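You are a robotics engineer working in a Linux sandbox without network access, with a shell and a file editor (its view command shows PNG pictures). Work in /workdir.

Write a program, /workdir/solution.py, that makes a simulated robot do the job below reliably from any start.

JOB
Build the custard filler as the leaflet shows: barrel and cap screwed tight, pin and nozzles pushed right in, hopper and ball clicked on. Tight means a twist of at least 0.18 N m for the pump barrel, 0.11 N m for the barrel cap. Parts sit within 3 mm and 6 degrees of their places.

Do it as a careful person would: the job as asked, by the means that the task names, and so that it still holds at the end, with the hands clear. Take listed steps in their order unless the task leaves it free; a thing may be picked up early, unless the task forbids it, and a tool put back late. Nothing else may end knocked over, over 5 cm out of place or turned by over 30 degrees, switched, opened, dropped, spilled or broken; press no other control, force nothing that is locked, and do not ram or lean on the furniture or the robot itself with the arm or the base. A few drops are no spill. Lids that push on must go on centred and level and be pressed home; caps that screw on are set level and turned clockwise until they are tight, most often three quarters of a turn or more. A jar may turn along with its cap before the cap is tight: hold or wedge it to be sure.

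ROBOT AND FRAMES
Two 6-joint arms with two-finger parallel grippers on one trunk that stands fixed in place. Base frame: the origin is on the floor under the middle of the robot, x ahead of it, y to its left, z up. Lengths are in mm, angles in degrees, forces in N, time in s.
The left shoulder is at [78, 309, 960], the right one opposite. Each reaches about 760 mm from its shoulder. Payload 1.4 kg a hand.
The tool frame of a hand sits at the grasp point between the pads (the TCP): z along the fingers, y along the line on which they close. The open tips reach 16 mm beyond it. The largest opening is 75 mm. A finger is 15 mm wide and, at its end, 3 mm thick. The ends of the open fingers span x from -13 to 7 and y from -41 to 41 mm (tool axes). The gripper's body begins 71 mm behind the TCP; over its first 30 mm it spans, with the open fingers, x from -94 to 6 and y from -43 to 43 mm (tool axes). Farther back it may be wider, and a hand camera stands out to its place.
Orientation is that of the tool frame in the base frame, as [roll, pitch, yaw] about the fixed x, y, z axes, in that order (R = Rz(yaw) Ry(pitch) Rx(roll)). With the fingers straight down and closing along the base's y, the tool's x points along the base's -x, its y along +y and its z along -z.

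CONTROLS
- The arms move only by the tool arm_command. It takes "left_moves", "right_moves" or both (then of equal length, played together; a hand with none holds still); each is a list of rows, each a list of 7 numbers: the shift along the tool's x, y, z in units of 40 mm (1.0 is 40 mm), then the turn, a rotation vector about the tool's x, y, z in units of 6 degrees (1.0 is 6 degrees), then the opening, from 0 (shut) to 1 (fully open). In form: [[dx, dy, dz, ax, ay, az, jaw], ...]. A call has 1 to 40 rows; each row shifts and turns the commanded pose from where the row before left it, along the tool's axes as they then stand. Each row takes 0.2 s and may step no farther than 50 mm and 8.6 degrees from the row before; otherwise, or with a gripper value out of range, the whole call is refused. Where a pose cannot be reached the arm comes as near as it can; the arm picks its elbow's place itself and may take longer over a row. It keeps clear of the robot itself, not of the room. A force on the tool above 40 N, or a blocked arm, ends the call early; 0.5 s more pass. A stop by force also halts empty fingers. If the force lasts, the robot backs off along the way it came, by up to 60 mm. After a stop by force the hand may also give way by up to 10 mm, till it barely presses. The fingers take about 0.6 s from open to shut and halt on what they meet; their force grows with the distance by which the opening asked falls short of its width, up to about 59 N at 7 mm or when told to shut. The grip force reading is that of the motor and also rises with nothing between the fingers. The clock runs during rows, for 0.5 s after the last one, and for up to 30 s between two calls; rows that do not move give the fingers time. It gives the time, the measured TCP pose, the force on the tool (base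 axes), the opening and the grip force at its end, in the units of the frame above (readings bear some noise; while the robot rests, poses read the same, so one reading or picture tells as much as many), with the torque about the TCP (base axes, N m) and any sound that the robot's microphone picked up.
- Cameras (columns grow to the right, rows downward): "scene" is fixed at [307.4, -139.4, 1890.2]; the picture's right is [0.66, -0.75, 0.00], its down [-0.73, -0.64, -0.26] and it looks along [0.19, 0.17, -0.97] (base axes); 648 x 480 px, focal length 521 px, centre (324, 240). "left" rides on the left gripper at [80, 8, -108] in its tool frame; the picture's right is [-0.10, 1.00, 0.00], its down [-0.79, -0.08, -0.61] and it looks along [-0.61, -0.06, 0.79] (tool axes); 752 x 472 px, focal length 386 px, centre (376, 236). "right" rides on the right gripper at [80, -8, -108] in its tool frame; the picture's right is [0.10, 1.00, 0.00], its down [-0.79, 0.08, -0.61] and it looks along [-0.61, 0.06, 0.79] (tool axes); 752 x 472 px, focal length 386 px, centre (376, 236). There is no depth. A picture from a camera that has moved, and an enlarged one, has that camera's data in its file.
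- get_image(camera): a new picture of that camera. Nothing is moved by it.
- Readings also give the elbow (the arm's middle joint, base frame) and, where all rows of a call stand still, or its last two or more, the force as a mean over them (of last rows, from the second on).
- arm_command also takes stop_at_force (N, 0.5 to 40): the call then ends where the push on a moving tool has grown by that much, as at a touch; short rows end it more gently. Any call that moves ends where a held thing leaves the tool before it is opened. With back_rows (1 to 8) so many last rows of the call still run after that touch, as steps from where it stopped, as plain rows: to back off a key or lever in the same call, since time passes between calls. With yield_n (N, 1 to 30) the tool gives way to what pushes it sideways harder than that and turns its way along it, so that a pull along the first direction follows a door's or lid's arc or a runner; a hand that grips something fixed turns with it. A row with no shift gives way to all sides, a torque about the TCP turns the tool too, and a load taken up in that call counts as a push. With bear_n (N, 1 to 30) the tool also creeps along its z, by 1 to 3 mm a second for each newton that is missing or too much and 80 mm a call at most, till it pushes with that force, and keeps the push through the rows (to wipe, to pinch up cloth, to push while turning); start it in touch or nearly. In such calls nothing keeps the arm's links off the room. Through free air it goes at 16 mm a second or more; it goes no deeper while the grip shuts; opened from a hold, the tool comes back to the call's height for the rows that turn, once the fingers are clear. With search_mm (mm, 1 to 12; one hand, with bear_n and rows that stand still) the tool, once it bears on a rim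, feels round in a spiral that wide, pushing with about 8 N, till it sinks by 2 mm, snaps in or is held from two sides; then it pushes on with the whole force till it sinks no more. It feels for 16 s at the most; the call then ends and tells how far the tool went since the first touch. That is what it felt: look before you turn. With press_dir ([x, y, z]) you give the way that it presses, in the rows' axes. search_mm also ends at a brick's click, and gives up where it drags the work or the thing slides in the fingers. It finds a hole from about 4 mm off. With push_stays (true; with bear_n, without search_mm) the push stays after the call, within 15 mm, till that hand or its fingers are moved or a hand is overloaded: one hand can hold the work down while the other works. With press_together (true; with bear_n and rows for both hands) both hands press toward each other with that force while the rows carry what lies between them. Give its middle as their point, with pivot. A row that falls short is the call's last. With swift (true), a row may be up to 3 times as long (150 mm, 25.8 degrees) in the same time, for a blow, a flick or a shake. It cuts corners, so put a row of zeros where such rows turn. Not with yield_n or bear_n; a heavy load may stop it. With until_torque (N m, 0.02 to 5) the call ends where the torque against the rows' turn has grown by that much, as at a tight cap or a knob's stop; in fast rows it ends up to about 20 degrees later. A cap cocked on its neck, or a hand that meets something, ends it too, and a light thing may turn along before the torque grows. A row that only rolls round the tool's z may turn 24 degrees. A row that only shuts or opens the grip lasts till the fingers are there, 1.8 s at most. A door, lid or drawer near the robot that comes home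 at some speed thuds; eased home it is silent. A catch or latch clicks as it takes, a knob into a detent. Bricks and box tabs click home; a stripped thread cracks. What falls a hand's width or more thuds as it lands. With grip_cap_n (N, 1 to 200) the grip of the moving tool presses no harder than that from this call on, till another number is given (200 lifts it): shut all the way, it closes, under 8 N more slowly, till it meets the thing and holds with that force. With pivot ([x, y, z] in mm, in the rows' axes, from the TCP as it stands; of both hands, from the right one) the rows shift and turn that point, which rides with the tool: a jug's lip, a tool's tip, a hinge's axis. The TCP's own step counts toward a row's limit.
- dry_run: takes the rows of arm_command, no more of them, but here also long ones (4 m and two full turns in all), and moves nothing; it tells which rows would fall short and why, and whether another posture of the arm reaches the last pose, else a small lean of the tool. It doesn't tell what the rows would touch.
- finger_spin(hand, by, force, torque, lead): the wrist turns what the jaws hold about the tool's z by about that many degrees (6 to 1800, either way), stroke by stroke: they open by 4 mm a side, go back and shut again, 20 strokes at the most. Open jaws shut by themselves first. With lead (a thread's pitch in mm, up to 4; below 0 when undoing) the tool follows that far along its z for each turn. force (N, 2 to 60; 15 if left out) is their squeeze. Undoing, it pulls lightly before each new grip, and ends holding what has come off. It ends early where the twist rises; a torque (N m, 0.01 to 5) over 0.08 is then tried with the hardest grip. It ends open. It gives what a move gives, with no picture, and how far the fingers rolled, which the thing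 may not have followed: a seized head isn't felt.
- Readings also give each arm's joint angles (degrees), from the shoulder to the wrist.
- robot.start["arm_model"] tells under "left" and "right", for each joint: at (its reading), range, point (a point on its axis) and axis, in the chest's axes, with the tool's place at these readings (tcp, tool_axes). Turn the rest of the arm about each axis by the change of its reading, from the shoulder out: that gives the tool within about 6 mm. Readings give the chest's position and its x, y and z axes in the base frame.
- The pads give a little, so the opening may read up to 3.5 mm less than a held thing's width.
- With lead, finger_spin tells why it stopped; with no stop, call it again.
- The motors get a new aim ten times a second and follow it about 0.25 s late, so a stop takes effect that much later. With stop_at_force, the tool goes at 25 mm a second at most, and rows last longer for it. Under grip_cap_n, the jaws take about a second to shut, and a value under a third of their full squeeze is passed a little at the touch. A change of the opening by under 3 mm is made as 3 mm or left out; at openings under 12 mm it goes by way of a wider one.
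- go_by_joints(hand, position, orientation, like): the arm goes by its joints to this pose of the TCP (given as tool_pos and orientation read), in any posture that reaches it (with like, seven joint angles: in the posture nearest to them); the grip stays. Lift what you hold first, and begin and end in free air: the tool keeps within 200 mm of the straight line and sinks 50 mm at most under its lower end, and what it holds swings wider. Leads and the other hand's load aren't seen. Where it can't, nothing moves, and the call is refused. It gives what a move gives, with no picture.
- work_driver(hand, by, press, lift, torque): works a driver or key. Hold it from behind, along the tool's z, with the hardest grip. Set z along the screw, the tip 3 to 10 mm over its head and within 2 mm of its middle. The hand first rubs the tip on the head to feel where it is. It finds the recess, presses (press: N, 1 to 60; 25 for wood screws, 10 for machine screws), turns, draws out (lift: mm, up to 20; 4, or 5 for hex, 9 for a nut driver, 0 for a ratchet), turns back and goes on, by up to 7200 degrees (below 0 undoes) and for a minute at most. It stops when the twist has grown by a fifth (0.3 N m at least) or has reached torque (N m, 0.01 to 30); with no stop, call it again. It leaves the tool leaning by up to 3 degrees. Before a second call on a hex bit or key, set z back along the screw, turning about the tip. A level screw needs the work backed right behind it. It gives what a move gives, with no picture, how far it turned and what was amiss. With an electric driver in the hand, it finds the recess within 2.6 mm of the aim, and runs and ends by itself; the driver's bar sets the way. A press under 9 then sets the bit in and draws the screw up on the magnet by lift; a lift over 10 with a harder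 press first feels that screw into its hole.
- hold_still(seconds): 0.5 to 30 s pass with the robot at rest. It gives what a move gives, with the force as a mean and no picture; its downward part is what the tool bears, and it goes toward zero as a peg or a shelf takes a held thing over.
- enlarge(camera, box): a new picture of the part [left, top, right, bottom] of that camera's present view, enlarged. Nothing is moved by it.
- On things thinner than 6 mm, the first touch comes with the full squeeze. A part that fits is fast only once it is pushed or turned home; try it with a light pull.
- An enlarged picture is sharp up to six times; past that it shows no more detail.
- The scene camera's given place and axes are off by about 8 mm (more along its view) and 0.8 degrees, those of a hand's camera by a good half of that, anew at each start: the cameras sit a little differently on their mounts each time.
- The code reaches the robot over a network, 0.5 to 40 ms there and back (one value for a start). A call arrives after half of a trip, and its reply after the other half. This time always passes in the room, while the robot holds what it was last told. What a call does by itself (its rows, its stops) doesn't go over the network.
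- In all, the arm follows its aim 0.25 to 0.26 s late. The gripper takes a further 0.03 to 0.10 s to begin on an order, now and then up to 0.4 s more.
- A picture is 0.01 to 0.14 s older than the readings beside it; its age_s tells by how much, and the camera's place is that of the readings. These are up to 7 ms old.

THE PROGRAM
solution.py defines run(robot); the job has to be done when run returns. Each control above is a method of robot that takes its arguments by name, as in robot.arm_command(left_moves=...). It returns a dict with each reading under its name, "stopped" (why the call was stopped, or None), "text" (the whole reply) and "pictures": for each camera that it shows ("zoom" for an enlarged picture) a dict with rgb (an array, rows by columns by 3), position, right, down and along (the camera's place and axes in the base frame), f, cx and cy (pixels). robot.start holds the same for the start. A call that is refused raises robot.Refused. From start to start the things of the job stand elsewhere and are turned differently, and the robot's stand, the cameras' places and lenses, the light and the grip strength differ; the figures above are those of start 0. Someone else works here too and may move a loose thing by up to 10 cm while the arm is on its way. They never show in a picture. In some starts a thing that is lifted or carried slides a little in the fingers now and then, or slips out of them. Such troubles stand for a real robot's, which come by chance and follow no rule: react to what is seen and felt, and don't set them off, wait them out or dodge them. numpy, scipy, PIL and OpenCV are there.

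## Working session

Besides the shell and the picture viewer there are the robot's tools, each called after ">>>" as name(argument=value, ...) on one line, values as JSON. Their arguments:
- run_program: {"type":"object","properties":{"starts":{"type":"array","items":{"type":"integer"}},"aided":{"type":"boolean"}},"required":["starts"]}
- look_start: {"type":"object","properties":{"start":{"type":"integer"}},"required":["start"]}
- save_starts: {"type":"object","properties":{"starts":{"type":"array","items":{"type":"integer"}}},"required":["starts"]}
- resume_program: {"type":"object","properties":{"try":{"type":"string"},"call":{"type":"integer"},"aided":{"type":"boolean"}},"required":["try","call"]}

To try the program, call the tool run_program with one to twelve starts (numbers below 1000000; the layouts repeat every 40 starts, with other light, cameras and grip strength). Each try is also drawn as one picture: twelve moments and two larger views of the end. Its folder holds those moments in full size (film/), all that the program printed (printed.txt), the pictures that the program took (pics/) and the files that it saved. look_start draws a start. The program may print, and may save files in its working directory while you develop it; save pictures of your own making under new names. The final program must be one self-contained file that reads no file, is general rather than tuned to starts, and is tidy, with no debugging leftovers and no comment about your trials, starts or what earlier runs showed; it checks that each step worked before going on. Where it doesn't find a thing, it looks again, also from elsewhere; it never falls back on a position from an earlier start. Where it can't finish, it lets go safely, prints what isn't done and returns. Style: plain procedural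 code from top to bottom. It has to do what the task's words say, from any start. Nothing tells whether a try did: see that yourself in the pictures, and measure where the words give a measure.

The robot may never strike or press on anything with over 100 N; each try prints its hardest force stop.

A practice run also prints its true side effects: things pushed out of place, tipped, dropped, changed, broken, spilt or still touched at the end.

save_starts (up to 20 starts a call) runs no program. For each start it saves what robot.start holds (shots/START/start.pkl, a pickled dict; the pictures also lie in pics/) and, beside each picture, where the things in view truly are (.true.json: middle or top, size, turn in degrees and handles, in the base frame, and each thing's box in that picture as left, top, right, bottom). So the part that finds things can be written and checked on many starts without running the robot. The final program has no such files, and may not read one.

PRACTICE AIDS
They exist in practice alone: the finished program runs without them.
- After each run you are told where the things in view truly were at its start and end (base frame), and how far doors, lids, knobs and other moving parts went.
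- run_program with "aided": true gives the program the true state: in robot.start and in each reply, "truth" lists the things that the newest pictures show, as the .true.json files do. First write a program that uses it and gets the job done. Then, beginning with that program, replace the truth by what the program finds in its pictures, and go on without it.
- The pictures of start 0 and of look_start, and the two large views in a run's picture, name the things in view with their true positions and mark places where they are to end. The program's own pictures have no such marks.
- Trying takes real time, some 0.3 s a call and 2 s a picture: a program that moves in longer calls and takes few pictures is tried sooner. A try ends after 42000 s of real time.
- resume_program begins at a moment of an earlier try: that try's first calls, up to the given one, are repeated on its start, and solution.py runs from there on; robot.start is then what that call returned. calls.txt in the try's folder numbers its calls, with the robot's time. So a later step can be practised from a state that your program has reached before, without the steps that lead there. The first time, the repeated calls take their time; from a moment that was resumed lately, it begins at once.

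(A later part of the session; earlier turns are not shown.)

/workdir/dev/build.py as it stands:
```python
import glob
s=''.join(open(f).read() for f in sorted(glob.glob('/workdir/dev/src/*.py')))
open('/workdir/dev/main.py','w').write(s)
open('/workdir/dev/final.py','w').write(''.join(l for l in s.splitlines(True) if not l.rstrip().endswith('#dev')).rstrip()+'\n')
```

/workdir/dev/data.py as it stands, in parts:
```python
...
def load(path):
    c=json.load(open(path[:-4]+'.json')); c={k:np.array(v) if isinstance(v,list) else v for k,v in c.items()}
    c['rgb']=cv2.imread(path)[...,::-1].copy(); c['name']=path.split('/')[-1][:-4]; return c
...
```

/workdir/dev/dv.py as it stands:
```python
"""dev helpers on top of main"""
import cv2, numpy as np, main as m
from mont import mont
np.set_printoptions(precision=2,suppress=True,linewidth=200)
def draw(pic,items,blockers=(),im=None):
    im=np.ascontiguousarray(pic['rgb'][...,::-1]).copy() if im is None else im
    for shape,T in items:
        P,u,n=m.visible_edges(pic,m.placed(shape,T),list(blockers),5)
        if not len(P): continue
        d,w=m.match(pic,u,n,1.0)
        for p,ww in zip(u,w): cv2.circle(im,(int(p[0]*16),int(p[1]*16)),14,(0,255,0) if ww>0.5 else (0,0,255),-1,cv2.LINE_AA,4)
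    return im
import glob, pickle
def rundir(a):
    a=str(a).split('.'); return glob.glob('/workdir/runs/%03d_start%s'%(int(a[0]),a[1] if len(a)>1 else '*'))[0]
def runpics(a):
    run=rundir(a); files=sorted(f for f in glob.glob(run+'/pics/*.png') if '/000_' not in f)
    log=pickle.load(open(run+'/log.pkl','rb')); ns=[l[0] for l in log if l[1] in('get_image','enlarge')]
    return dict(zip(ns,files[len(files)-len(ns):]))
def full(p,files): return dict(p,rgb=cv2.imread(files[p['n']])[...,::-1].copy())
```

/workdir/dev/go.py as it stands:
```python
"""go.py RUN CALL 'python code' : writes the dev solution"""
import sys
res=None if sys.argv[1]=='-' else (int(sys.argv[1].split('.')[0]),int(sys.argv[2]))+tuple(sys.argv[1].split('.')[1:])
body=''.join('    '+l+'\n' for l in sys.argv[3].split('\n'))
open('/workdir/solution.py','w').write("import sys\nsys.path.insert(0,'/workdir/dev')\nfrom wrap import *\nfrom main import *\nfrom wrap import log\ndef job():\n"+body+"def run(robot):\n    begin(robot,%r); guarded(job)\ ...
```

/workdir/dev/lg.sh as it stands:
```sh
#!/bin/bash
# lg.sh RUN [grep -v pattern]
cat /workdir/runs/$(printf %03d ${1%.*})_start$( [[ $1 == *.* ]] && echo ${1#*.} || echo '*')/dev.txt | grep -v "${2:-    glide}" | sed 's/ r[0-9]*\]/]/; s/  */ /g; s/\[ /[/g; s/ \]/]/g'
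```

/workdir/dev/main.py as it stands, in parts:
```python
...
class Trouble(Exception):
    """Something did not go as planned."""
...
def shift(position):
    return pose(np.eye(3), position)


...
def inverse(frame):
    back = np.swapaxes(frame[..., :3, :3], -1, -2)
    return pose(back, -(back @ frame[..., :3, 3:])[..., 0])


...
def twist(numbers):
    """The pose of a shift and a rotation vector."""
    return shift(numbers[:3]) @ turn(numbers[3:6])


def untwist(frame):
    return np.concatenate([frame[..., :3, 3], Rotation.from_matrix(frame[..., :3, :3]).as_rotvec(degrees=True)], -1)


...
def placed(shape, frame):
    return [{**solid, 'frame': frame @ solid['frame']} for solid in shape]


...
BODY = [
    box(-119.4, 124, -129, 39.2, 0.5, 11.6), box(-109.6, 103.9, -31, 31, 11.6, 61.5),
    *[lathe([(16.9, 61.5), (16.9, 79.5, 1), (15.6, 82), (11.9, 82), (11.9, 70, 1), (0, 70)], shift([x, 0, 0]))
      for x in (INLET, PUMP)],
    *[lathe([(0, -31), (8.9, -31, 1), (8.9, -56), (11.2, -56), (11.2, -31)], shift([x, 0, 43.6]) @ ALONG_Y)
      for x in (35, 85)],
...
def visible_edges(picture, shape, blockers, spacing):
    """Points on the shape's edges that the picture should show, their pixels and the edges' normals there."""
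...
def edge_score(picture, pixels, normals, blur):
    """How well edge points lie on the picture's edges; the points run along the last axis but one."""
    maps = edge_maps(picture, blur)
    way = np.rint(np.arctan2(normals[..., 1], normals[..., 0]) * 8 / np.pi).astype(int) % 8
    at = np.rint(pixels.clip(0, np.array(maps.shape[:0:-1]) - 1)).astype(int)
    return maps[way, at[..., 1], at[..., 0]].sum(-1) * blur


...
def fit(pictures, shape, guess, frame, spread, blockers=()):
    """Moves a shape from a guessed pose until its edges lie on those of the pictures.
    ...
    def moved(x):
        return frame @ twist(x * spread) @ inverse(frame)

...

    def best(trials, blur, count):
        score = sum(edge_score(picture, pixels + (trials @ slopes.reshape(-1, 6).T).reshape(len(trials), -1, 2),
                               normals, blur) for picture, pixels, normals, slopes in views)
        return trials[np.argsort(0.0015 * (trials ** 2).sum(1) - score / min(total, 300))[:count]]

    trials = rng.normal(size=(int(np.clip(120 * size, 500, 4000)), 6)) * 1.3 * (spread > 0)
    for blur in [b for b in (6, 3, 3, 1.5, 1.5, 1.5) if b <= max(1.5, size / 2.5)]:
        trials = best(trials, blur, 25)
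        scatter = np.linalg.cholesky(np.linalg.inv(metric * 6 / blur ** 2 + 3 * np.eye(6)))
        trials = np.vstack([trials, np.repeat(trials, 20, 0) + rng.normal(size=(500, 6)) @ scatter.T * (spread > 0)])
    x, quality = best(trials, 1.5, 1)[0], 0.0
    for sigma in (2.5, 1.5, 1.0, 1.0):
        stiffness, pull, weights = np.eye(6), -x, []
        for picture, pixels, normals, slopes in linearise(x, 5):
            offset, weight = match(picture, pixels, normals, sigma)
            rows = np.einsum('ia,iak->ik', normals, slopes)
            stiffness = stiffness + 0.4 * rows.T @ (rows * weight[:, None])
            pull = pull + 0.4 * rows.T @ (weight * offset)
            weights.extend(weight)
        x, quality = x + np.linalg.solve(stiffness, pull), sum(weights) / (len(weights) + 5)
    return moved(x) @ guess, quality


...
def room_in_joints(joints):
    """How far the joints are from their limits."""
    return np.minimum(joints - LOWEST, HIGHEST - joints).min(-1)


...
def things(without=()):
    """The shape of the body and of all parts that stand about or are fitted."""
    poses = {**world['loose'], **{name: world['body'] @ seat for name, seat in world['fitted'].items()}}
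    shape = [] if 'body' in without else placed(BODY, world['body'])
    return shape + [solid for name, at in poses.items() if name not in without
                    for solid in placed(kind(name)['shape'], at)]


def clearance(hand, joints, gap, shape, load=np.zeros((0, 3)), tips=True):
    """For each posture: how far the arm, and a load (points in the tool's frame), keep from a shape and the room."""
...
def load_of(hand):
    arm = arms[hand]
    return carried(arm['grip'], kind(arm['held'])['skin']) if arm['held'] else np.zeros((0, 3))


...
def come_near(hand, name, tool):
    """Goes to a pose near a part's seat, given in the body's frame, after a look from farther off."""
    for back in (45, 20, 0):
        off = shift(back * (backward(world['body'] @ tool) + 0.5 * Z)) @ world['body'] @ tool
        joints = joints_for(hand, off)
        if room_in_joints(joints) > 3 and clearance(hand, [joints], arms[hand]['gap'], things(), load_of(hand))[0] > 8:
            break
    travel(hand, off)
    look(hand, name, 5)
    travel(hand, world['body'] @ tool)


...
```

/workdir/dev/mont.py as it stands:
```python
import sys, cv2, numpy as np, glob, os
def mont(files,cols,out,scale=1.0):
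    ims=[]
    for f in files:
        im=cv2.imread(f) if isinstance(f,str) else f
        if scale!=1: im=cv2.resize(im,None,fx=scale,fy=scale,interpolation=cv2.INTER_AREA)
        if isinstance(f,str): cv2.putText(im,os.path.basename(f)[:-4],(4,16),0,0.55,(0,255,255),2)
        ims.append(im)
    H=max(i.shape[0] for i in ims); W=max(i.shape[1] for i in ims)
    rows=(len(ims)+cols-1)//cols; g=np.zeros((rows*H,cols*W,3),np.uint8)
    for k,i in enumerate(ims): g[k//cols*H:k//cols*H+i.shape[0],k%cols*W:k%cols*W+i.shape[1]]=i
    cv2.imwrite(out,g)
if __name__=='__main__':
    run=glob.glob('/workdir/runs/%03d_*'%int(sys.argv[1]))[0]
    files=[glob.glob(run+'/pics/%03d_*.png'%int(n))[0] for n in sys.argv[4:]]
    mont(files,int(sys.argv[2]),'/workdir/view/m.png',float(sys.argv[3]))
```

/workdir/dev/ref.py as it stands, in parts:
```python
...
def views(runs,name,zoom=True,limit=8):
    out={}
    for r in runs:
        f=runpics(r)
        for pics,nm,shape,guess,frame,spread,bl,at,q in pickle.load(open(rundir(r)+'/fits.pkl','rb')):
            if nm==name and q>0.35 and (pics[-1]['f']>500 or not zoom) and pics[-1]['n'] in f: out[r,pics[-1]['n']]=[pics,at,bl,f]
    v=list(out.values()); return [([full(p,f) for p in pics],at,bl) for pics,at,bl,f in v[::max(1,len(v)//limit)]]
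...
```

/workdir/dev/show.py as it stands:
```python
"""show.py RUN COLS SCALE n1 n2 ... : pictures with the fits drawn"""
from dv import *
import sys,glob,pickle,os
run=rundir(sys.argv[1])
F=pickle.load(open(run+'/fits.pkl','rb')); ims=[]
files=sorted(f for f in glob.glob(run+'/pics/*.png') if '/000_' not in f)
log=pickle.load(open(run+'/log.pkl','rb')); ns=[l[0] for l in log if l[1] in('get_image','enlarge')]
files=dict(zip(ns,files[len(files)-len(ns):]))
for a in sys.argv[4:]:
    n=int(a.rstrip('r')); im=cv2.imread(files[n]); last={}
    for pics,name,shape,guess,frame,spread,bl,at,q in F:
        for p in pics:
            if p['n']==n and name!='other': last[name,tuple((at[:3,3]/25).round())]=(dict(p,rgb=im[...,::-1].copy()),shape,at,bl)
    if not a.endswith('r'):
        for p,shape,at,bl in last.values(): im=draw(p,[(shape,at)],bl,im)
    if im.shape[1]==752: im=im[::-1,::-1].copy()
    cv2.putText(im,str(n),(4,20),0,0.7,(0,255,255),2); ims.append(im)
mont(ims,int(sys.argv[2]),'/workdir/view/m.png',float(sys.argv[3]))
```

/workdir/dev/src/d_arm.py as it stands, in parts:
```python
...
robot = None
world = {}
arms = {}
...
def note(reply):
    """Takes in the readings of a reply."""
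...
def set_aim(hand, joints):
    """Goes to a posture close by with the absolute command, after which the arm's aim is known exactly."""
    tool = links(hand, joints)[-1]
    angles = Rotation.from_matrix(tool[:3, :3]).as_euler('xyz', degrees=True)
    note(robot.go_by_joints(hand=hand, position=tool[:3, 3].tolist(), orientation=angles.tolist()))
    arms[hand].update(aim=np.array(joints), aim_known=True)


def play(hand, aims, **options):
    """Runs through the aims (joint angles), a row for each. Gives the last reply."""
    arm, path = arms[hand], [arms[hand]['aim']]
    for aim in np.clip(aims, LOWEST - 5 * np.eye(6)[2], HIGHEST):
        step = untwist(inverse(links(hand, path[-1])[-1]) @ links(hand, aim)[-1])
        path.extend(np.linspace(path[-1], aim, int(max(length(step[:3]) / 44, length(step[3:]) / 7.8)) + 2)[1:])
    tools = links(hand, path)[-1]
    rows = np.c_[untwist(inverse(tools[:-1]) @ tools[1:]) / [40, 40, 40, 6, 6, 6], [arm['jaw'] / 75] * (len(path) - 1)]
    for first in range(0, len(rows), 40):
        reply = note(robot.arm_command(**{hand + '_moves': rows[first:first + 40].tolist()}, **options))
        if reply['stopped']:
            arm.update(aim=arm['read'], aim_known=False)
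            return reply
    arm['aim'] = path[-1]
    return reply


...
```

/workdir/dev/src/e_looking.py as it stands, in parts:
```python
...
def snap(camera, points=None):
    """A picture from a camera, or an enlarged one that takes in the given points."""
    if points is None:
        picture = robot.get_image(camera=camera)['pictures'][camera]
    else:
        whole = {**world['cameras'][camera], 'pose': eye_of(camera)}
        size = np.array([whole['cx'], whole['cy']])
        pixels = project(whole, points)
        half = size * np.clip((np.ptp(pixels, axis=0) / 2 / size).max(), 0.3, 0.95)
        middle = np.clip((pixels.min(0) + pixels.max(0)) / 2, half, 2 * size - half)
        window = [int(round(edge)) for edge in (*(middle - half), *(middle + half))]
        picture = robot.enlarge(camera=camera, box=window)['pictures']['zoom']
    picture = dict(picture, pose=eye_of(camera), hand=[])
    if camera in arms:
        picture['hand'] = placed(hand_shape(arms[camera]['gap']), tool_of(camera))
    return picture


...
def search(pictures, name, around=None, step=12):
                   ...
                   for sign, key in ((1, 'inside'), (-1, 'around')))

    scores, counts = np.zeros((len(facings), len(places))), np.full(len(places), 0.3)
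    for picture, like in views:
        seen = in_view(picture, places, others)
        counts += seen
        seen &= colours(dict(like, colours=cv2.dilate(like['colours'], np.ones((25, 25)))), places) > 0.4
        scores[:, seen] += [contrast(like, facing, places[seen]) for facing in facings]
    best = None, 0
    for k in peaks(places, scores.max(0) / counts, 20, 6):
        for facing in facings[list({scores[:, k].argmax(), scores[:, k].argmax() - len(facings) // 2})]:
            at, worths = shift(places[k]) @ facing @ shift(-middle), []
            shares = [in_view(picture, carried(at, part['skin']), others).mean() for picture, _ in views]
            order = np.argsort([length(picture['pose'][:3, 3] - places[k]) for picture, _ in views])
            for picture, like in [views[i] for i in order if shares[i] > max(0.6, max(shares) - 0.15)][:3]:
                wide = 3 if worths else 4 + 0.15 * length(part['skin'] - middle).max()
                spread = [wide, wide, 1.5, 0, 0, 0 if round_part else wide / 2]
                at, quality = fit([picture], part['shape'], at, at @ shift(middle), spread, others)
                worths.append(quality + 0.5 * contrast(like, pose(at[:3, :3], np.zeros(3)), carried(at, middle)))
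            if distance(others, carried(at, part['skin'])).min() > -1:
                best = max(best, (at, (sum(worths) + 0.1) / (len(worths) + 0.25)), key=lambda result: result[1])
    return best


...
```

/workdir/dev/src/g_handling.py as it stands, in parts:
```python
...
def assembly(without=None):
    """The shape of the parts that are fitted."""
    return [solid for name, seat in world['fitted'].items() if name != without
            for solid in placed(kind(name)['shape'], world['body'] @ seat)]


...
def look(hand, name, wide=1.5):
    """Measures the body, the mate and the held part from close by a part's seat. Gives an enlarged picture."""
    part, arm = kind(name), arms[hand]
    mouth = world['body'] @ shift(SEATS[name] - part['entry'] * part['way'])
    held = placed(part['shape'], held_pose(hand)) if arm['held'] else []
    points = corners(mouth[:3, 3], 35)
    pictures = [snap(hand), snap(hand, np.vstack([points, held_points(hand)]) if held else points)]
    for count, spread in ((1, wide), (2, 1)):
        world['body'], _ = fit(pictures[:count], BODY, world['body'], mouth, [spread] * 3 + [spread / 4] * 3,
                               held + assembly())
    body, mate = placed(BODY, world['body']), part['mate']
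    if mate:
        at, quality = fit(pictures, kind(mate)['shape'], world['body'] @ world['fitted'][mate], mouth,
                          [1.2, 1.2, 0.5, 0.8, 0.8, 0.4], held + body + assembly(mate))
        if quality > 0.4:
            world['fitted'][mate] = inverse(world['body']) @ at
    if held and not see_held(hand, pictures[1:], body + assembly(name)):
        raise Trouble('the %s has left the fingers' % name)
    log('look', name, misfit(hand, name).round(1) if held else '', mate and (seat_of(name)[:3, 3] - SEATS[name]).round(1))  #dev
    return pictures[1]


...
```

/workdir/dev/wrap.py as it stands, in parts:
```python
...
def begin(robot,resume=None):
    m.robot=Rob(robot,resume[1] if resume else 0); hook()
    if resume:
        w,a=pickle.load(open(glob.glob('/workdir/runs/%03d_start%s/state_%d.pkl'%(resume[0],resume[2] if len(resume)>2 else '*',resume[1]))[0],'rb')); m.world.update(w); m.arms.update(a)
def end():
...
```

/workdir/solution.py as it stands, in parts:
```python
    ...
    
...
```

```bash
cd /workdir/dev
python3 - <<'EOF'
import re
p='src/e_looking.py'; s=open(p).read()
s=s.replace('''    """A picture from a camera, or an enlarged one that takes in the given points."""
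    if points is None:
''','''    """A picture from a camera, or an enlarged one that takes in the given points."""
    if camera in arms and not arms[camera].get('rested'):
        note(robot.hold_still(seconds=0.5))
        arms[camera]['rested'] = True
    if points is None:
''')
open(p,'w').write(s)
p='src/d_arm.py'; s=open(p).read()
s=s.replace('''    arms[hand].update(aim=np.array(joints), aim_known=True)''','''    arms[hand].update(aim=np.array(joints), aim_known=True, rested=False)''')
s=s.replace('''    arm, path = arms[hand], [arms[hand]['aim']]
    for aim''','''    arm, path = arms[hand], [arms[hand]['aim']]
    arm['rested'] = False
    for aim''')
open(p,'w').write(s)
p='src/g_handling.py'; s=open(p).read()
s=s.replace('''    for count, spread in ((1, wide), (2, 1)):
        world['body'], _ = fit(pictures[:count], BODY, world['body'], mouth, [spread] * 3 + [spread / 4] * 3,
                               held + assembly())
''','''    best = None, 0
    for spread in (wide, 6, 12):
        at, _ = fit(pictures[:1], BODY, world['body'], mouth, [spread] * 3 + [spread / 6] * 3, held + assembly())
        result = fit(pictures, BODY, at, mouth, [1, 1, 1, 0.25, 0.25, 0.25], held + assembly())
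        best = result if result[1] > best[1] + 0.03 else best
        if best[1] > 0.48:
            break
    if best[1] < 0.4:
        raise Trouble('the body is not to be seen from the seat of the %s' % name)
    world['body'] = best[0]
''')
open(p,'w').write(s)
EOF
python3 build.py
python3 go.py 21 226 "
name='barrel'
let_go('left')
world['fitted'][name]=shift(SEATS[name])
hand,holds=plan_strokes(name)
log(hand,len(holds))
open_jaw(hand,60)
come_near(hand,name,shift(SEATS[name])@shift(20*Z)@holds[0])
save('near')
for sq in [10]*9+[20,40,60]:
    seat=see_seated(hand,name)
    seat=shift([70,0,seat[2,3]])
    at=world['body']@seat
    glide(hand,at@holds[0],40)
    KIT[name]['squeeze']=sq
    grasp(hand,name,at,at@holds[0])
    a=arms[hand]; t0=tool_of(hand); f0=a['force']; q0=a['torque']
    r,_=follow(hand,joints_for(hand,shift(-4*Z)@at@holds[1:]))
    log('stroke',sq,'z',seat[2,3].round(1),'miss',untwist(inverse(at@holds[-1])@tool_of(hand)).round(1),'dz',(tool_of(hand)[2,3]-t0[2,3]).round(1),'lag',(a['aim']-a['read']).round(2),'F',a['force'],'T',q0,a['torque'])
    play(hand,[resting(hand)])
    open_jaw(hand,60)
    follow(hand,joints_for(hand,shift(1*Z)@at@holds[::-1]))
    snap(hand)
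    log([(x['centre'],x['yaw'],x['tilt']) for x in m.robot.truth if x['name']=='pump barrel'])
    save('stroke')
see_seated(hand,name)
"
```

```text
(no output)
```

>>> resume_program(try="021_start0", call=226, aided=true)

```text
start 0: the program ran to its end; ended at 304 s after 8 calls; force stops 0; side effects: none; picture: runs/027_start0/film.png
truly, at the start (base frame, mm): filler body middle [510.0, 40.0, 855.0], turned -91.0 degrees; valve cone middle [428.0, 288.0, 764.0], turned -91.0 degrees; seal ring middle [429.0, 448.0, 763.0], turned -91.0 degrees; valve cone middle [427.0, 228.0, 764.0], turned -91.0 degrees; seal ring middle [428.0, 363.0, 763.0], turned -91.0 degrees; return spring middle [558.0, -153.0, 767.0], turned -91.0 degrees; piston middle [517.0, 258.0, 788.0], turned -91.0 degrees; dose collar middle [558.0, -223.0, 759.0], turned -91.0 degrees; pump handle middle [642.0, -334.0, 776.0], turned -91.0 degrees; pivot pin middle [460.0, -307.0, 772.0], turned -91.0 degrees; drip catcher middle [643.0, -184.0, 761.0], turned -91.0 degrees; filling nozzle middle [458.0, -162.0, 772.0], turned -91.0 degrees; filling nozzle middle [458.0, -232.0, 772.0], turned -91.0 degrees; hopper top middle [628.0, 276.0, 767.0], turned -91.0 degrees; pump barrel middle [519.0, 438.0, 789.0], turned -91.0 degrees; barrel cap middle [518.0, 348.0, 761.0], turned -91.0 degrees
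truly, at the end (base frame, mm): filler body middle [510.0, 40.0, 855.0], turned -91.0 degrees; valve cone middle [554.0, -28.0, 834.0], turned -27.0 degrees; seal ring middle [554.0, -28.0, 818.0], turned -153.0 degrees; valve cone middle [556.0, 122.0, 834.0], turned -97.0 degrees; seal ring middle [556.0, 122.0, 818.0], turned -163.0 degrees; piston middle [517.0, 258.0, 788.0], turned -91.0 degrees; dose collar middle [558.0, -223.0, 759.0], turned -91.0 degrees; pump handle middle [642.0, -334.0, 776.0], turned -91.0 degrees; pivot pin middle [460.0, -307.0, 772.0], turned -91.0 degrees; drip catcher middle [643.0, -184.0, 761.0], turned -91.0 degrees; filling nozzle middle [458.0, -162.0, 772.0], turned -91.0 degrees; hopper top middle [628.0, 276.0, 767.0], turned -91.0 degrees; pump barrel middle [555.0, -28.0, 865.0], turned -100.0 degrees; barrel cap middle [518.0, 348.0, 761.0], turned -91.0 degrees; ball grip middle [557.0, -298.0, 767.0], turned -91.0 degrees; custard hopper middle [629.0, 426.0, 806.0], turned -91.0 degrees
^
  File "/workdir/dev/main.py", line 1249, in look
    raise Trouble('the body is not to be seen from the seat of the %s' % name)
main.Trouble: the body is not to be seen from the seat of the barrel
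```

```bash
cd /workdir/dev; ./lg.sh 27 "    glide\|STATE\|look b\|fit barrel"
```

```text
[228 290s] right 19
[234 304s] fit body [233] q 0.42 d [3. 5.6 -10. 0.9 -0.1 -0.8]
[234 304s] fit body [233, 234] q 0.33 d [2.1 0.4 -3. 0. -0.1 0.1]
[234 304s] fit body [233] q 0.41 d [2.6 5.7 -13.5 0.9 0.3 -0.8]
[234 304s] fit body [233, 234] q 0.33 d [1.6 0.3 -1.9 0. -0.2 0.1]
[234 304s] fit body [233] q 0.41 d [2.4 5.6 -13.4 0.9 0. -0.8]
[234 304s] fit body [233, 234] q 0.33 d [2.1 0.4 -2.6 0.1 -0.3 0.1]
[234 304s] Traceback (most recent call last):
 File "/workdir/dev/wrap.py", line 64, in guarded
 try: f()
 ~^^
 File "solution.py", line 14, in job
 come_near(hand,name,shift(SEATS[name])@shift(20*Z)@holds[0])
 ~~~~~~~~~^^^^^^^^^^^^^^^^^^^^^^^^^^^^^^^^^^^^^^^^^^^^^^^^^^^
 File "/workdir/dev/main.py", line 1271, in come_near
 look(hand, name, 5)
 ~~~~^^^^^^^^^^^^^^^
 File "/workdir/dev/main.py", line 1249, in look
 raise Trouble('the body is not to be seen from the seat of the %s' % name)
main.Trouble: the body is not to be seen from the seat of the barrel
```

```bash
cd /workdir/dev; python3 show.py 27 2 0.9 233 234; python3 - <<'EOF'
from dv import *
from main import *
L=pickle.load(open(rundir(27)+'/log.pkl','rb'))
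for n,name,k,r in L[-5:]: print(n,name,r.get('time'),r.get('right_tool_pos'),r.get('right_joint angles'))
EOF
```

```text
230 arm_command 296.6 [276.8, -375.8, 1037.0] [-19.7, -9.4, 0.0, 99.3, 77.8, 89.7, 1.1]
231 arm_command 303.0 [561.0, -29.6, 910.5] [17.4, 70.1, 0.0, 19.2, 73.7, 36.7, -70.7]
232 hold_still 304.0 [558.4, -30.3, 904.3] [17.4, 70.1, 0.0, 20.6, 73.5, 36.7, -70.7]
233 get_image None None None
234 enlarge None None None
```

View /workdir/view/m.png

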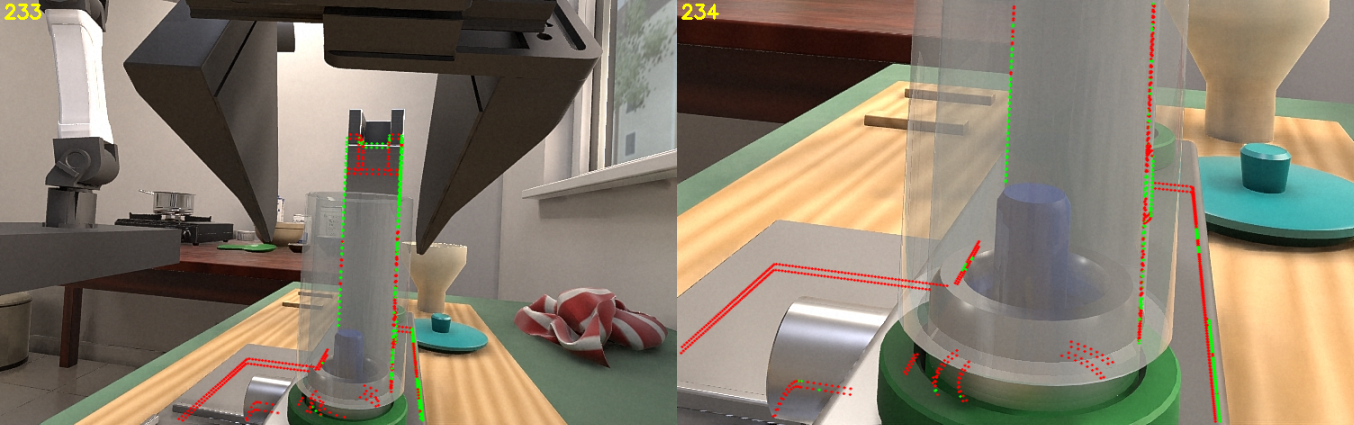

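```bash
cd /workdir/dev; cat > t1.py <<'EOF'
from dv import *
from main import *
import time
files=runpics(27); F=pickle.load(open(rundir(27)+'/fits.pkl','rb'))
pics,name,shape,guess,frame,spread,bl,at0,q=F[0]
p=full(pics[0],files); ims=[draw(p,[(shape,guess)],bl)[::-1,::-1].copy()]; best=(None,0)
for d in itertools.product((-5,5),(0,8),(-6,0,6,12)):
    t=time.time(); at,q=fit([p],BODY,shift(guess[:3,:3]@d)@guess,frame,[2,2,2,.4,.4,.4],bl)
    print(d,round(q,2),untwist(inverse(frame)@at@inverse(guess)@frame),round(time.time()-t,2))
    if q>best[1]: best=at,q
for T in (at0,best[0]):
    P,u,n=visible_edges(p,placed(BODY,T),list(bl),5); print(len(P),[edge_score(p,u,n,b)/len(P) for b in (6,3,1.5)])
ims.append(draw(p,[(shape,best[0])],bl)[::-1,::-1].copy())
mont(ims,2,'/workdir/view/m.png',0.9)
EOF
python3 t1.py
```

```text
(-5, 0, -6) 0.4 [ -0.67   4.8  -10.55   0.79  -0.54  -1.24] 0.21
(-5, 0, 0) 0.41 [ 0.02  4.84 -6.21  0.63 -0.41 -1.04] 0.11
(-5, 0, 6) 0.43 [-2.61  5.06  7.01  0.8  -1.74 -0.77] 0.1
(-5, 0, 12) 0.39 [-5.05  4.23 12.41  0.5  -0.32 -1.  ] 0.1
(-5, 8, -6) 0.41 [ 0.8   5.5  -9.56  0.84 -0.01 -0.83] 0.09
(-5, 8, 0) 0.4 [ 0.56  5.15 -5.15  0.56  0.68 -0.76] 0.09
(-5, 8, 6) 0.41 [-1.74  5.23  6.07  0.59 -0.18 -0.44] 0.1
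(-5, 8, 12) 0.4 [-1.27  4.81 11.74  0.41  0.29 -0.58] 0.09
(5, 0, -6) 0.41 [ 3.46  5.61 -9.76  0.84 -0.21 -0.81] 0.08
(5, 0, 0) 0.43 [ 1.5   4.79 -2.89  0.37  0.62 -0.74] 0.09
(5, 0, 6) 0.41 [ 1.85  5.3   5.5   0.63 -0.37 -0.55] 0.09
(5, 0, 12) 0.4 [ 0.83  4.82 10.9   0.39  0.43 -0.62] 0.1
(5, 8, -6) 0.42 [ 4.    5.71 -6.57  0.66  0.55 -0.52] 0.09
(5, 8, 0) 0.43 [ 3.38  5.82  5.68  0.78 -0.73 -0.32] 0.1
(5, 8, 6) 0.41 [ 2.38  5.37  9.04  0.46  0.37 -0.28] 0.1
(5, 8, 12) 0.38 [ 2.77  6.09 12.72  0.67  0.1   0.04] 0.1
416 [np.float32(0.18511342), np.float32(0.23397134), np.float32(0.18969034)]
478 [np.float32(0.36925676), np.float32(0.34183282), np.float32(0.23173314)]
```

View /workdir/view/m.png

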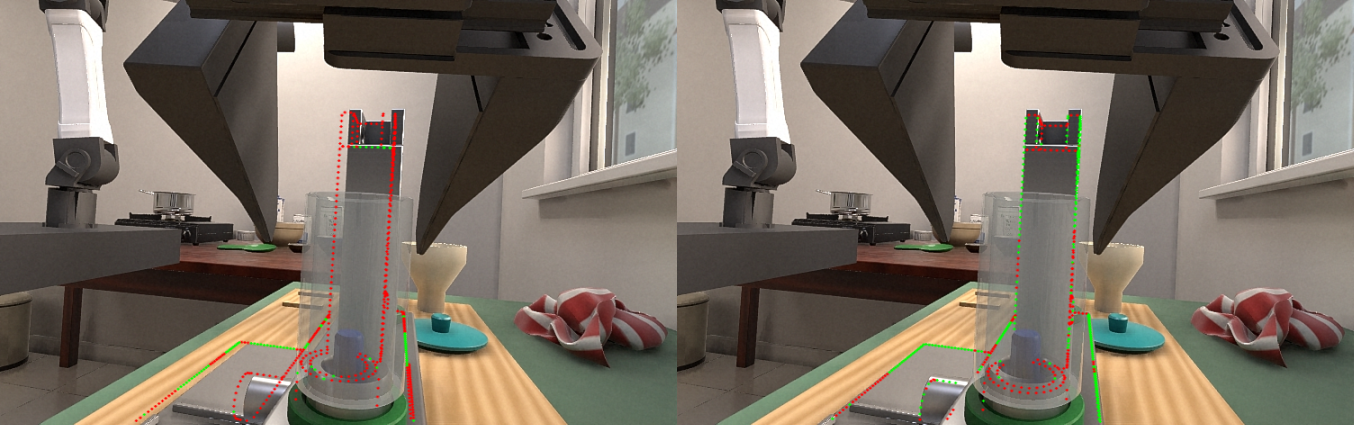

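```bash
cd /workdir/dev; cat > t1.py <<'EOF'
from dv import *
from main import *
import time
files=runpics(27); F=pickle.load(open(rundir(27)+'/fits.pkl','rb'))
pics,name,shape,guess,frame,spread,bl,at0,q=F[0]
p=full(pics[0],files); best=(None,0)
for d in itertools.product((-5,0,5),(5,),(-2,0,2)):
  for b in ([],bl):
    t=time.time(); at,q=fit([p],BODY,shift(guess[:3,:3]@d)@guess,frame,[.7,.7,.7,.4,.4,.4],b)
    print(d,round(q,2),untwist(inverse(frame)@at@inverse(guess)@frame),round(time.time()-t,2))
    if q>best[1]: best=at,q
for T in (at0,best[0]):
    P,u,n=visible_edges(p,placed(BODY,T),list(bl),5); print(len(P),[edge_score(p,u,n,b)/len(P) for b in (6,3,1.5)])
ims=[cv2.resize(draw(p,[(shape,best[0])],bl)[::-1,::-1][100:,150:550].copy(),None,fx=2,fy=2)]
mont(ims,1,'/workdir/view/m.png',1)
EOF
python3 t1.py
```

```text
(-5, 5, -2) 0.45 [-3.61  4.8  -3.65  0.46  0.56 -0.73] 0.25
(-5, 5, -2) 0.46 [-3.79  4.85 -3.51  0.47  0.52 -0.71] 0.12
(-5, 5, 0) 0.51 [-3.08  4.64 -1.1   0.36  0.14 -0.74] 0.1
(-5, 5, 0) 0.54 [-2.81  4.5  -1.    0.33  0.13 -0.8 ] 0.09
(-5, 5, 2) 0.5 [-2.9   5.    0.55  0.49 -0.3  -0.57] 0.1
(-5, 5, 2) 0.54 [-2.66  4.89  0.57  0.47 -0.3  -0.62] 0.1
(0, 5, -2) 0.48 [ 0.29  4.81 -2.75  0.36  0.67 -0.68] 0.1
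(0, 5, -2) 0.5 [ 0.29  4.78 -2.58  0.36  0.6  -0.69] 0.1
(0, 5, 0) 0.55 [ 1.39  4.8  -1.18  0.38  0.33 -0.72] 0.1
(0, 5, 0) 0.57 [ 1.42  4.76 -1.08  0.37  0.3  -0.73] 0.11
(0, 5, 2) 0.57 [ 1.46  5.07  0.75  0.53  0.03 -0.67] 0.11
(0, 5, 2) 0.59 [ 1.52  5.04  0.76  0.55  0.03 -0.72] 0.11
(5, 5, -2) 0.5 [ 4.09  5.15 -2.52  0.39  0.77 -0.53] 0.09
(5, 5, -2) 0.51 [ 4.09  5.12 -2.44  0.4   0.76 -0.56] 0.09
(5, 5, 0) 0.56 [ 3.86  5.47  0.04  0.58  0.29 -0.53] 0.09
(5, 5, 0) 0.59 [ 3.51  5.58  0.47  0.66  0.11 -0.53] 0.09
(5, 5, 2) 0.54 [ 3.44  5.77  2.65  0.77 -0.13 -0.51] 0.08
(5, 5, 2) 0.56 [ 3.73  5.68  2.44  0.76 -0.05 -0.59] 0.11
416 [np.float32(0.18511342), np.float32(0.23397134), np.float32(0.18969034)]
494 [np.float32(0.4120773), np.float32(0.42359337), np.float32(0.3077198)]
```

View /workdir/view/m.png

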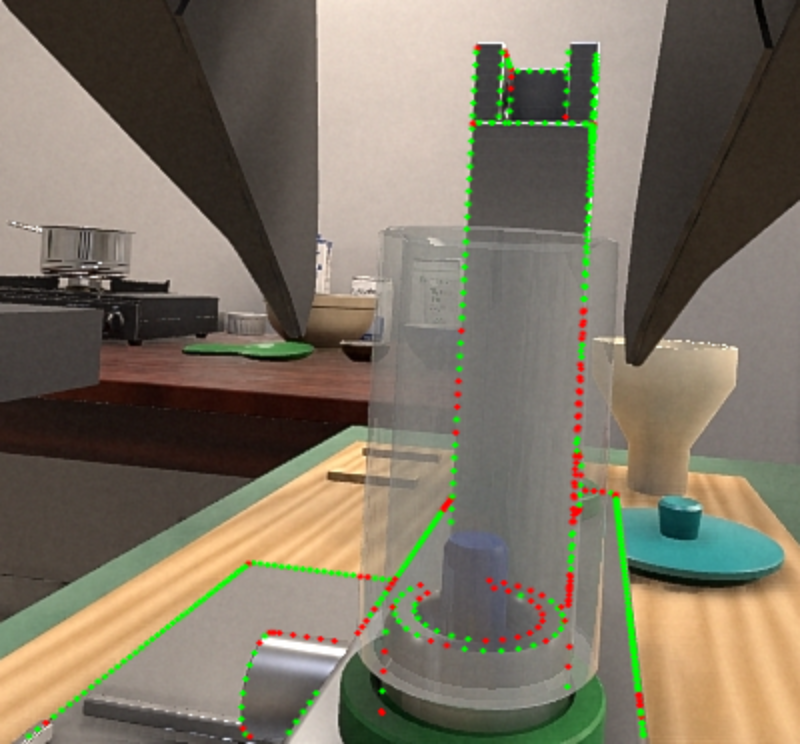

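```bash
cd /workdir/dev; cat > t1.py <<'EOF'
from dv import *
from main import *
import time, inspect
files=runpics(27); F=pickle.load(open(rundir(27)+'/fits.pkl','rb'))
pics,name,shape,guess,frame,spread,bl,at0,q=F[0]
p=full(pics[0],files)
src=inspect.getsource(m.fit).replace("        trials = best(trials, blur, 25)\n","        trials = best(trials, blur, 25); print(blur,size,trials[:2]*spread,[sum(edge_score(picture, pixels + (t @ slopes.reshape(-1, 6).T).reshape(-1, 2),normals, blur) for picture, pixels, normals, slopes in views)/300 for t in (trials[0],np.array([1.5,5,0.7,.55,0,-.7])/spread)])\n").replace("        x, quality = x +","        print(x*spread)\n        x, quality = x +")
exec(src)
print(spread)
at,q=fit([p],BODY,guess,frame,spread,bl)
EOF
python3 t1.py
```

```text
[5, 5, 5, 0.8333333333333334, 0.8333333333333334, 0.8333333333333334]
6 170.37078885526628 [[-0.69  4.58 -1.53  0.61  0.22 -1.27]
 [-7.19  5.12 -8.19  0.69  0.57  0.27]] [np.float32(0.3819952), np.float32(-0.04803732)]
3 170.37078885526628 [[-0.69  4.58 -1.53  0.61  0.22 -1.27]
 [ 0.3   4.52 -1.44  0.79 -0.09 -1.32]] [np.float32(0.39254242), np.float32(-0.034643754)]
3 170.37078885526628 [[-0.11  4.7  -3.21  0.6   0.37 -1.27]
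 [ 2.26  5.08 -8.33  0.28  0.32 -0.6 ]] [np.float32(0.40325645), np.float32(-0.034643754)]
1.5 170.37078885526628 [[ 0.93  4.69 -1.32  0.45 -0.16 -1.04]
 [ 0.87  5.23 -6.41  0.53 -0.06 -0.58]] [np.float32(0.2910911), np.float32(-0.026912209)]
1.5 170.37078885526628 [[ 1.5   4.68 -1.65  0.46 -0.27 -1.  ]
 [ 1.71  4.83 -1.89  0.48 -0.24 -1.06]] [np.float32(0.29604498), np.float32(-0.026912209)]
1.5 170.37078885526628 [[ 0.94  4.97 -4.73  0.58 -0.1  -0.79]
 [ 1.99  4.77 -2.13  0.51 -0.22 -1.12]] [np.float32(0.29792196), np.float32(-0.026912209)]
[ 1.33  5.02 -2.45  0.39 -0.28 -0.83]
[ 2.14  4.87 -7.9   0.43  0.38 -0.9 ]
[ 2.8   5.16 -8.84  0.61  0.18 -0.9 ]
[ 2.85  5.37 -9.6   0.76  0.05 -0.86]
```

```bash
cd /workdir/dev; python3 - <<'EOF'
import pickle,numpy as np
w,a=pickle.load(open('/workdir/runs/021_start0/state_226.pkl','rb'))
R=w['body'][:3,:3]; print(np.abs(R@R.T-np.eye(3)).max(), np.abs(a['left']['grip'][:3,:3]@a['left']['grip'][:3,:3].T-np.eye(3)).max())
p='src/c_vision.py'; s=open(p).read()
s=s.replace("    return moved(x) @ guess, quality\n","    return twist(untwist(moved(x) @ guess)), quality\n")
open(p,'w').write(s)
p='src/g_handling.py'; s=open(p).read()
s=s.replace("        if room_in_joints(joints) > 3 and clearance(","        if min(room_in_joints(joints) - 3, joints[2] - 36, clearance(").replace("things(), load_of(hand))[0] > 8:","things(), load_of(hand))[0] - 8) > 0:")
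open(p,'w').write(s)
p='wrap.py'; s=open(p).read()
s=s.replace("m.world.update(w); m.arms.update(a)","m.world.update(w); m.arms.update(a); m.world['body']=m.twist(m.untwist(m.world['body']))")
open(p,'w').write(s)
EOF
python3 build.py; grep -n "joints\[2\] - 36" main.py
```

```text
0.00021515463706589522 4.63302550546274e-07
1268:        if min(room_in_joints(joints) - 3, joints[2] - 36, clearance(hand, [joints], arms[hand]['gap'], things(), load_of(hand))[0] - 8) > 0:
```

>>> resume_program(try="021_start0", call=226, aided=true)

```text
start 0: the program ran to its end; ended at 494 s after 132 calls; force stops 0; side effects: none; picture: runs/028_start0/film.png
truly, at the start (base frame, mm): filler body middle [510.0, 40.0, 855.0], turned -91.0 degrees; valve cone middle [428.0, 288.0, 764.0], turned -91.0 degrees; seal ring middle [429.0, 448.0, 763.0], turned -91.0 degrees; valve cone middle [427.0, 228.0, 764.0], turned -91.0 degrees; seal ring middle [428.0, 363.0, 763.0], turned -91.0 degrees; return spring middle [558.0, -153.0, 767.0], turned -91.0 degrees; piston middle [517.0, 258.0, 788.0], turned -91.0 degrees; dose collar middle [558.0, -223.0, 759.0], turned -91.0 degrees; pump handle middle [642.0, -334.0, 776.0], turned -91.0 degrees; pivot pin middle [460.0, -307.0, 772.0], turned -91.0 degrees; drip catcher middle [643.0, -184.0, 761.0], turned -91.0 degrees; filling nozzle middle [458.0, -162.0, 772.0], turned -91.0 degrees; filling nozzle middle [458.0, -232.0, 772.0], turned -91.0 degrees; hopper top middle [628.0, 276.0, 767.0], turned -91.0 degrees; pump barrel middle [519.0, 438.0, 789.0], turned -91.0 degrees; barrel cap middle [518.0, 348.0, 761.0], turned -91.0 degrees
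truly, at the end (base frame, mm): filler body middle [510.0, 40.0, 855.0], turned -91.0 degrees; valve cone middle [555.0, -28.0, 834.0], turned -28.0 degrees; seal ring middle [554.0, -28.0, 818.0], turned -154.0 degrees; valve cone middle [556.0, 123.0, 834.0], turned -97.0 degrees; seal ring middle [556.0, 122.0, 818.0], turned -161.0 degrees; piston middle [517.0, 258.0, 788.0], turned -91.0 degrees; pump handle middle [642.0, -334.0, 776.0], turned -91.0 degrees; pivot pin middle [460.0, -306.0, 772.0], turned -91.0 degrees; drip catcher middle [643.0, -184.0, 761.0], turned -91.0 degrees; filling nozzle middle [458.0, -162.0, 772.0], turned -91.0 degrees; hopper top middle [628.0, 277.0, 767.0], turned -91.0 degrees; pump barrel middle [555.0, -28.0, 859.0], turned -114.0 degrees; barrel cap middle [518.0, 348.0, 761.0], turned -91.0 degrees; ball grip middle [557.0, -298.0, 767.0], turned -91.0 degrees; custard hopper middle [629.0, 427.0, 806.0], turned -91.0 degrees; filler board middle [535.0, 37.0, 756.0], turned -91.0 degrees
```

```bash
cd /workdir/dev; ./lg.sh 28 "    glide\|STATE\|look b\|fit barrel\|fit body \[[0-9]*\] "
```

```text
[228 290s] right 19
[234 304s] fit body [233, 234] q 0.58 d [1.5 0.3 0.6 0. -0. -0.3]
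[238 307s] fit body [237, 238] q 0.58 d [1.5 0.4 0.7 0.1 -0. -0.2]
[238 307s] SEATED barrel 0.6 [-1.5 -0.1 6. -0.1 0.7 -0.]
[239 308s] pick miss [-0.5 -0.3 -0.5 -0. 0.1 0.3]
[240 311s] gap 42.4 for 44 [-6.3 3.1 -5.3 -0.1 -0. 0.5]
[241 316s] stroke 10 z 75.5 miss [-4. -2.2 -5.1 0.3 -0.2 -0.1] dz -1.9 lag [0.17 1.57 -0.53 -1.03 0.01 0.28] F [-2.8 -1.7 1.8] T [-0.01 0.03 -0.02] [0.17 0.01 0.08]
[246 323s] [([555.0, -28.0, 865.0], 152.0, 0)]
[248 323s] fit body [247, 248] q 0.58 d [1. 0.1 0.5 0. -0. -0.3]
[248 323s] SEATED barrel 0.6 [-1.1 -0.2 5.4 -0.2 1. -0.]
[249 324s] pick miss [6.3 1.8 3.5 -0.6 0.5 1.]
[250 326s] gap 43.7 for 44 [-1.4 -0.2 -1.3 0.2 0.1 -0.4]
[251 331s] stroke 10 z 74.9 miss [-0.6 -1.1 0.7 -0.3 -0.4 -0.4] dz -1.8 lag [0.41 0.96 -1.22 1.08 0.51 1.25] F [-2.2 -1.8 0.3] T [0.04 0.04 0.02] [-0.07 0. 0.04]
[256 338s] [([555.0, -28.0, 864.0], 45.0, 0)]
[258 338s] fit body [257, 258] q 0.60 d [1. -0. 0.5 0. -0. -0.4]
[258 338s] SEATED barrel 0.61 [-1.1 -0.1 4.5 -0.2 0.9 -0.]
[259 340s] pick miss [0.1 0.3 -0.2 -0.1 0.1 0.1]
[260 342s] gap 43.2 for 44 [4.4 0.3 3.3 -0.1 0. 0.3]
[261 346s] stroke 10 z 74.0 miss [4.9 -1.2 4.6 -0.2 0.5 -0.4] dz -1.1 lag [0.6 0.13 -0.81 0.6 1.14 0.78] F [-0.6 -2. 0.] T [-0.01 0.05 -0.04] [-0.05 -0.01 0.07]
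[266 354s] [([555.0, -28.0, 863.0], -61.0, 0)]
[268 354s] fit body [267, 268] q 0.60 d [1.2 0. 0.5 0.1 0. -0.4]
[268 354s] SEATED barrel 0.62 [-1.3 -0.2 3.5 -0.3 1. -0.]
[269 355s] pick miss [0.7 -0.7 -0.2 -0. 0.1 0.1]
[270 357s] gap 43.4 for 44 [1.9 -0.7 0.7 -0. 0.1 0.1]
[271 362s] stroke 10 z 73.0 miss [2.5 -0.9 2.3 -0.4 0. -0.2] dz -1.5 lag [0.47 0.66 -1.27 1.1 0.9 0.93] F [-1.5 -2.3 -0.3] T [-0.07 0.07 0.03] [-0.09 0.02 0.06]
[276 369s] [([555.0, -28.0, 862.0], -168.0, 0)]
[278 369s] fit body [277, 278] q 0.60 d [1.6 0.2 0.6 0.1 0. -0.3]
[278 369s] SEATED barrel 0.61 [-1.4 -0.2 2.6 -0.2 1. -0.]
[279 370s] pick miss [3.6 0.6 1.8 -0.2 0.1 0.6]
[280 373s] gap 43.4 for 44 [4.3 0.2 2.4 -0. 0.1 0.4]
[281 377s] stroke 10 z 72.1 miss [5.2 -0.9 3.7 -0.2 0.5 -0.3] dz -1.5 lag [0.48 0.24 -0.97 0.64 1.01 0.66] F [-1.1 -3.7 -0.1] T [0.05 -0.08 0.01] [0.05 0. 0.07]
[286 384s] [([555.0, -28.0, 861.0], 85.0, 0)]
[288 384s] fit body [287, 288] q 0.59 d [1.5 0.2 0.5 0.1 0. -0.3]
[288 384s] SEATED barrel 0.62 [-1.5 -0.1 1.5 0. 0.6 -0.]
[289 386s] pick miss [5. 1.1 1.7 -0.4 0.3 0.5]
[290 388s] gap 42.6 for 44 [1.1 -0.6 0.4 0.1 0.4 -0.]
[291 392s] stroke 10 z 71.0 miss [2.5 -1. 2.4 -0.3 0.2 -0.3] dz -2.3 lag [0.5 0.58 -1.03 0.74 0.95 0.93] F [-1.4 -3.2 -0.1] T [0. -0.07 0.06] [0.05 -0.01 0.06]
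[296 400s] [([555.0, -28.0, 860.0], -24.0, 0)]
[298 400s] fit body [297, 298] q 0.59 d [1.4 0.1 0.5 0. 0. -0.4]
[298 400s] SEATED barrel 0.61 [-1.3 -0.2 0.7 -0.1 0.7 -0.]
[299 401s] pick miss [-1.2 -2.5 -1.4 0.1 0. -0.2]
[300 403s] gap 43.7 for 44 [3.5 -0. 1.5 -0.1 0.1 0.4]
[301 408s] stroke 10 z 70.2 miss [4.1 -1.2 1.8 -0.4 1. -1.] dz -0.6 lag [0.53 0.44 -0.5 -0.39 1.52 1.18] F [-2.2 -3.2 -0.6] T [0.11 -0.17 -0.02] [0.25 0.05 0.23]
[306 415s] [([555.0, -28.0, 859.0], -107.0, 0)]
[308 415s] fit body [307, 308] q 0.60 d [1.2 0. 0.4 0. 0. -0.4]
[308 415s] SEATED barrel 0.65 [-1.1 -0.1 -0.1 0.2 -0.2 -0.]
[309 417s] pick miss [0.1 -1.5 -1. 0.2 0.1 0.1]
[310 419s] gap 43.4 for 44 [0.4 -0.6 -1. 0. 0.1 0.2]
[311 423s] stroke 10 z 69.4 miss [0.6 -1.1 1.6 -0.7 0.4 -0.6] dz -1.7 lag [0.67 0.88 -1.03 0.68 1.52 1.43] F [-1.2 -3.2 -0.7] T [-0.01 0.12 -0.03] [-0.08 0.11 0.17]
[316 431s] [([555.0, -28.0, 859.0], -108.0, 0)]
[318 431s] fit body [317, 318] q 0.58 d [1.4 0.2 0.5 0.1 0. -0.3]
[318 431s] SEATED barrel 0.64 [-0.8 -0.1 0.2 -0. 0.1 -0.]
[319 432s] pick miss [0.2 -1. -0.3 -0. 0.1 -0.1]
[320 435s] gap 43.4 for 44 [4.1 -0.2 2.5 -0.2 0.1 -0.1]
[321 439s] stroke 10 z 69.7 miss [5. -1.3 0.2 -0.4 1.2 -1.] dz 0.6 lag [0.42 0.67 -0.73 -0.64 1.59 0.96] F [-3.2 -4.5 1.4] T [0.04 -0.17 -0.09] [0.16 -0.05 0.22]
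[326 446s] [([555.0, -28.0, 859.0], -108.0, 0)]
[328 446s] fit body [327, 328] q 0.58 d [0.5 -0.2 0.2 0. 0. -0.4]
[328 446s] SEATED barrel 0.64 [-0.8 -0.1 0. 0.2 -0.2 -0.]
[329 448s] pick miss [0.9 -0.8 -1.2 0.1 0.2 0.1]
[330 451s] gap 43.4 for 44 [-0. -0.6 -0.5 0. 0. 0.]
[331 455s] stroke 20 z 69.5 miss [-0.9 -1.2 0.5 -0.7 0.5 -1.] dz 0.1 lag [0.67 0.88 -0.47 -0.11 1.55 1.74] F [-1.9 -4.1 -0.1] T [-0.02 -0.09 -0.07] [0.17 0.06 0.29]
[336 462s] [([555.0, -28.0, 859.0], -109.0, 0)]
[338 462s] fit body [337, 338] q 0.58 d [1.1 -0. 0.4 0.1 0.1 -0.5]
[338 462s] SEATED barrel 0.64 [-0.9 -0.1 0. 0. -0.2 -0.]
[339 464s] pick miss [1. -0.4 -0.8 -0. 0.2 0.1]
[340 466s] gap 42.9 for 44 [2.2 -0. 0.2 -0. 0.2 0.4]
[341 470s] STOPPED stopped in row 15 (right hand): the held thing left the tool; the commanded pose is now the measured one
[341 470s] stroke 40 z 69.5 miss [38.1 -19.4 -2.7 -17.6 7.3 -18.1] dz -27.5 lag [0. 0. 0. 0. 0. 0.] F [-0.2 -0.5 0.4] T [0.02 -0.09 0.02] [-0.04 0.02 0.]
[346 478s] [([555.0, -28.0, 859.0], -112.0, 0)]
[348 478s] fit body [347, 348] q 0.57 d [1.3 0.2 0.4 0. -0. -0.2]
[348 478s] SEATED barrel 0.63 [-1.1 -0.1 -0.1 0.1 -0.2 -0.]
[349 479s] pick miss [-5.2 -3.2 -4.3 1. -0.2 -0.8]
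[350 481s] gap 43.2 for 44 [-5.5 -0.5 -4. 0.4 -0.4 -0.4]
[351 486s] STOPPED stopped in row 19 (right hand): the held thing left the tool; the commanded pose is now the measured one
[351 486s] stroke 60 z 69.4 miss [26.5 -3.8 -13.8 0.3 4.4 -5.] dz -20.2 lag [0. 0. 0. 0. 0. 0.] F [0.8 0.5 -0.2] T [-0.02 -0.12 -0.01] [0. 0.03 0.02]
[356 494s] [([555.0, -28.0, 859.0], -114.0, 0)]
[358 494s] fit body [357, 358] q 0.58 d [1.4 0.3 0.6 0. -0. -0.2]
[358 494s] SEATED barrel 0.65 [-1.1 -0.1 -0. 0. 0.1 -0.]
```

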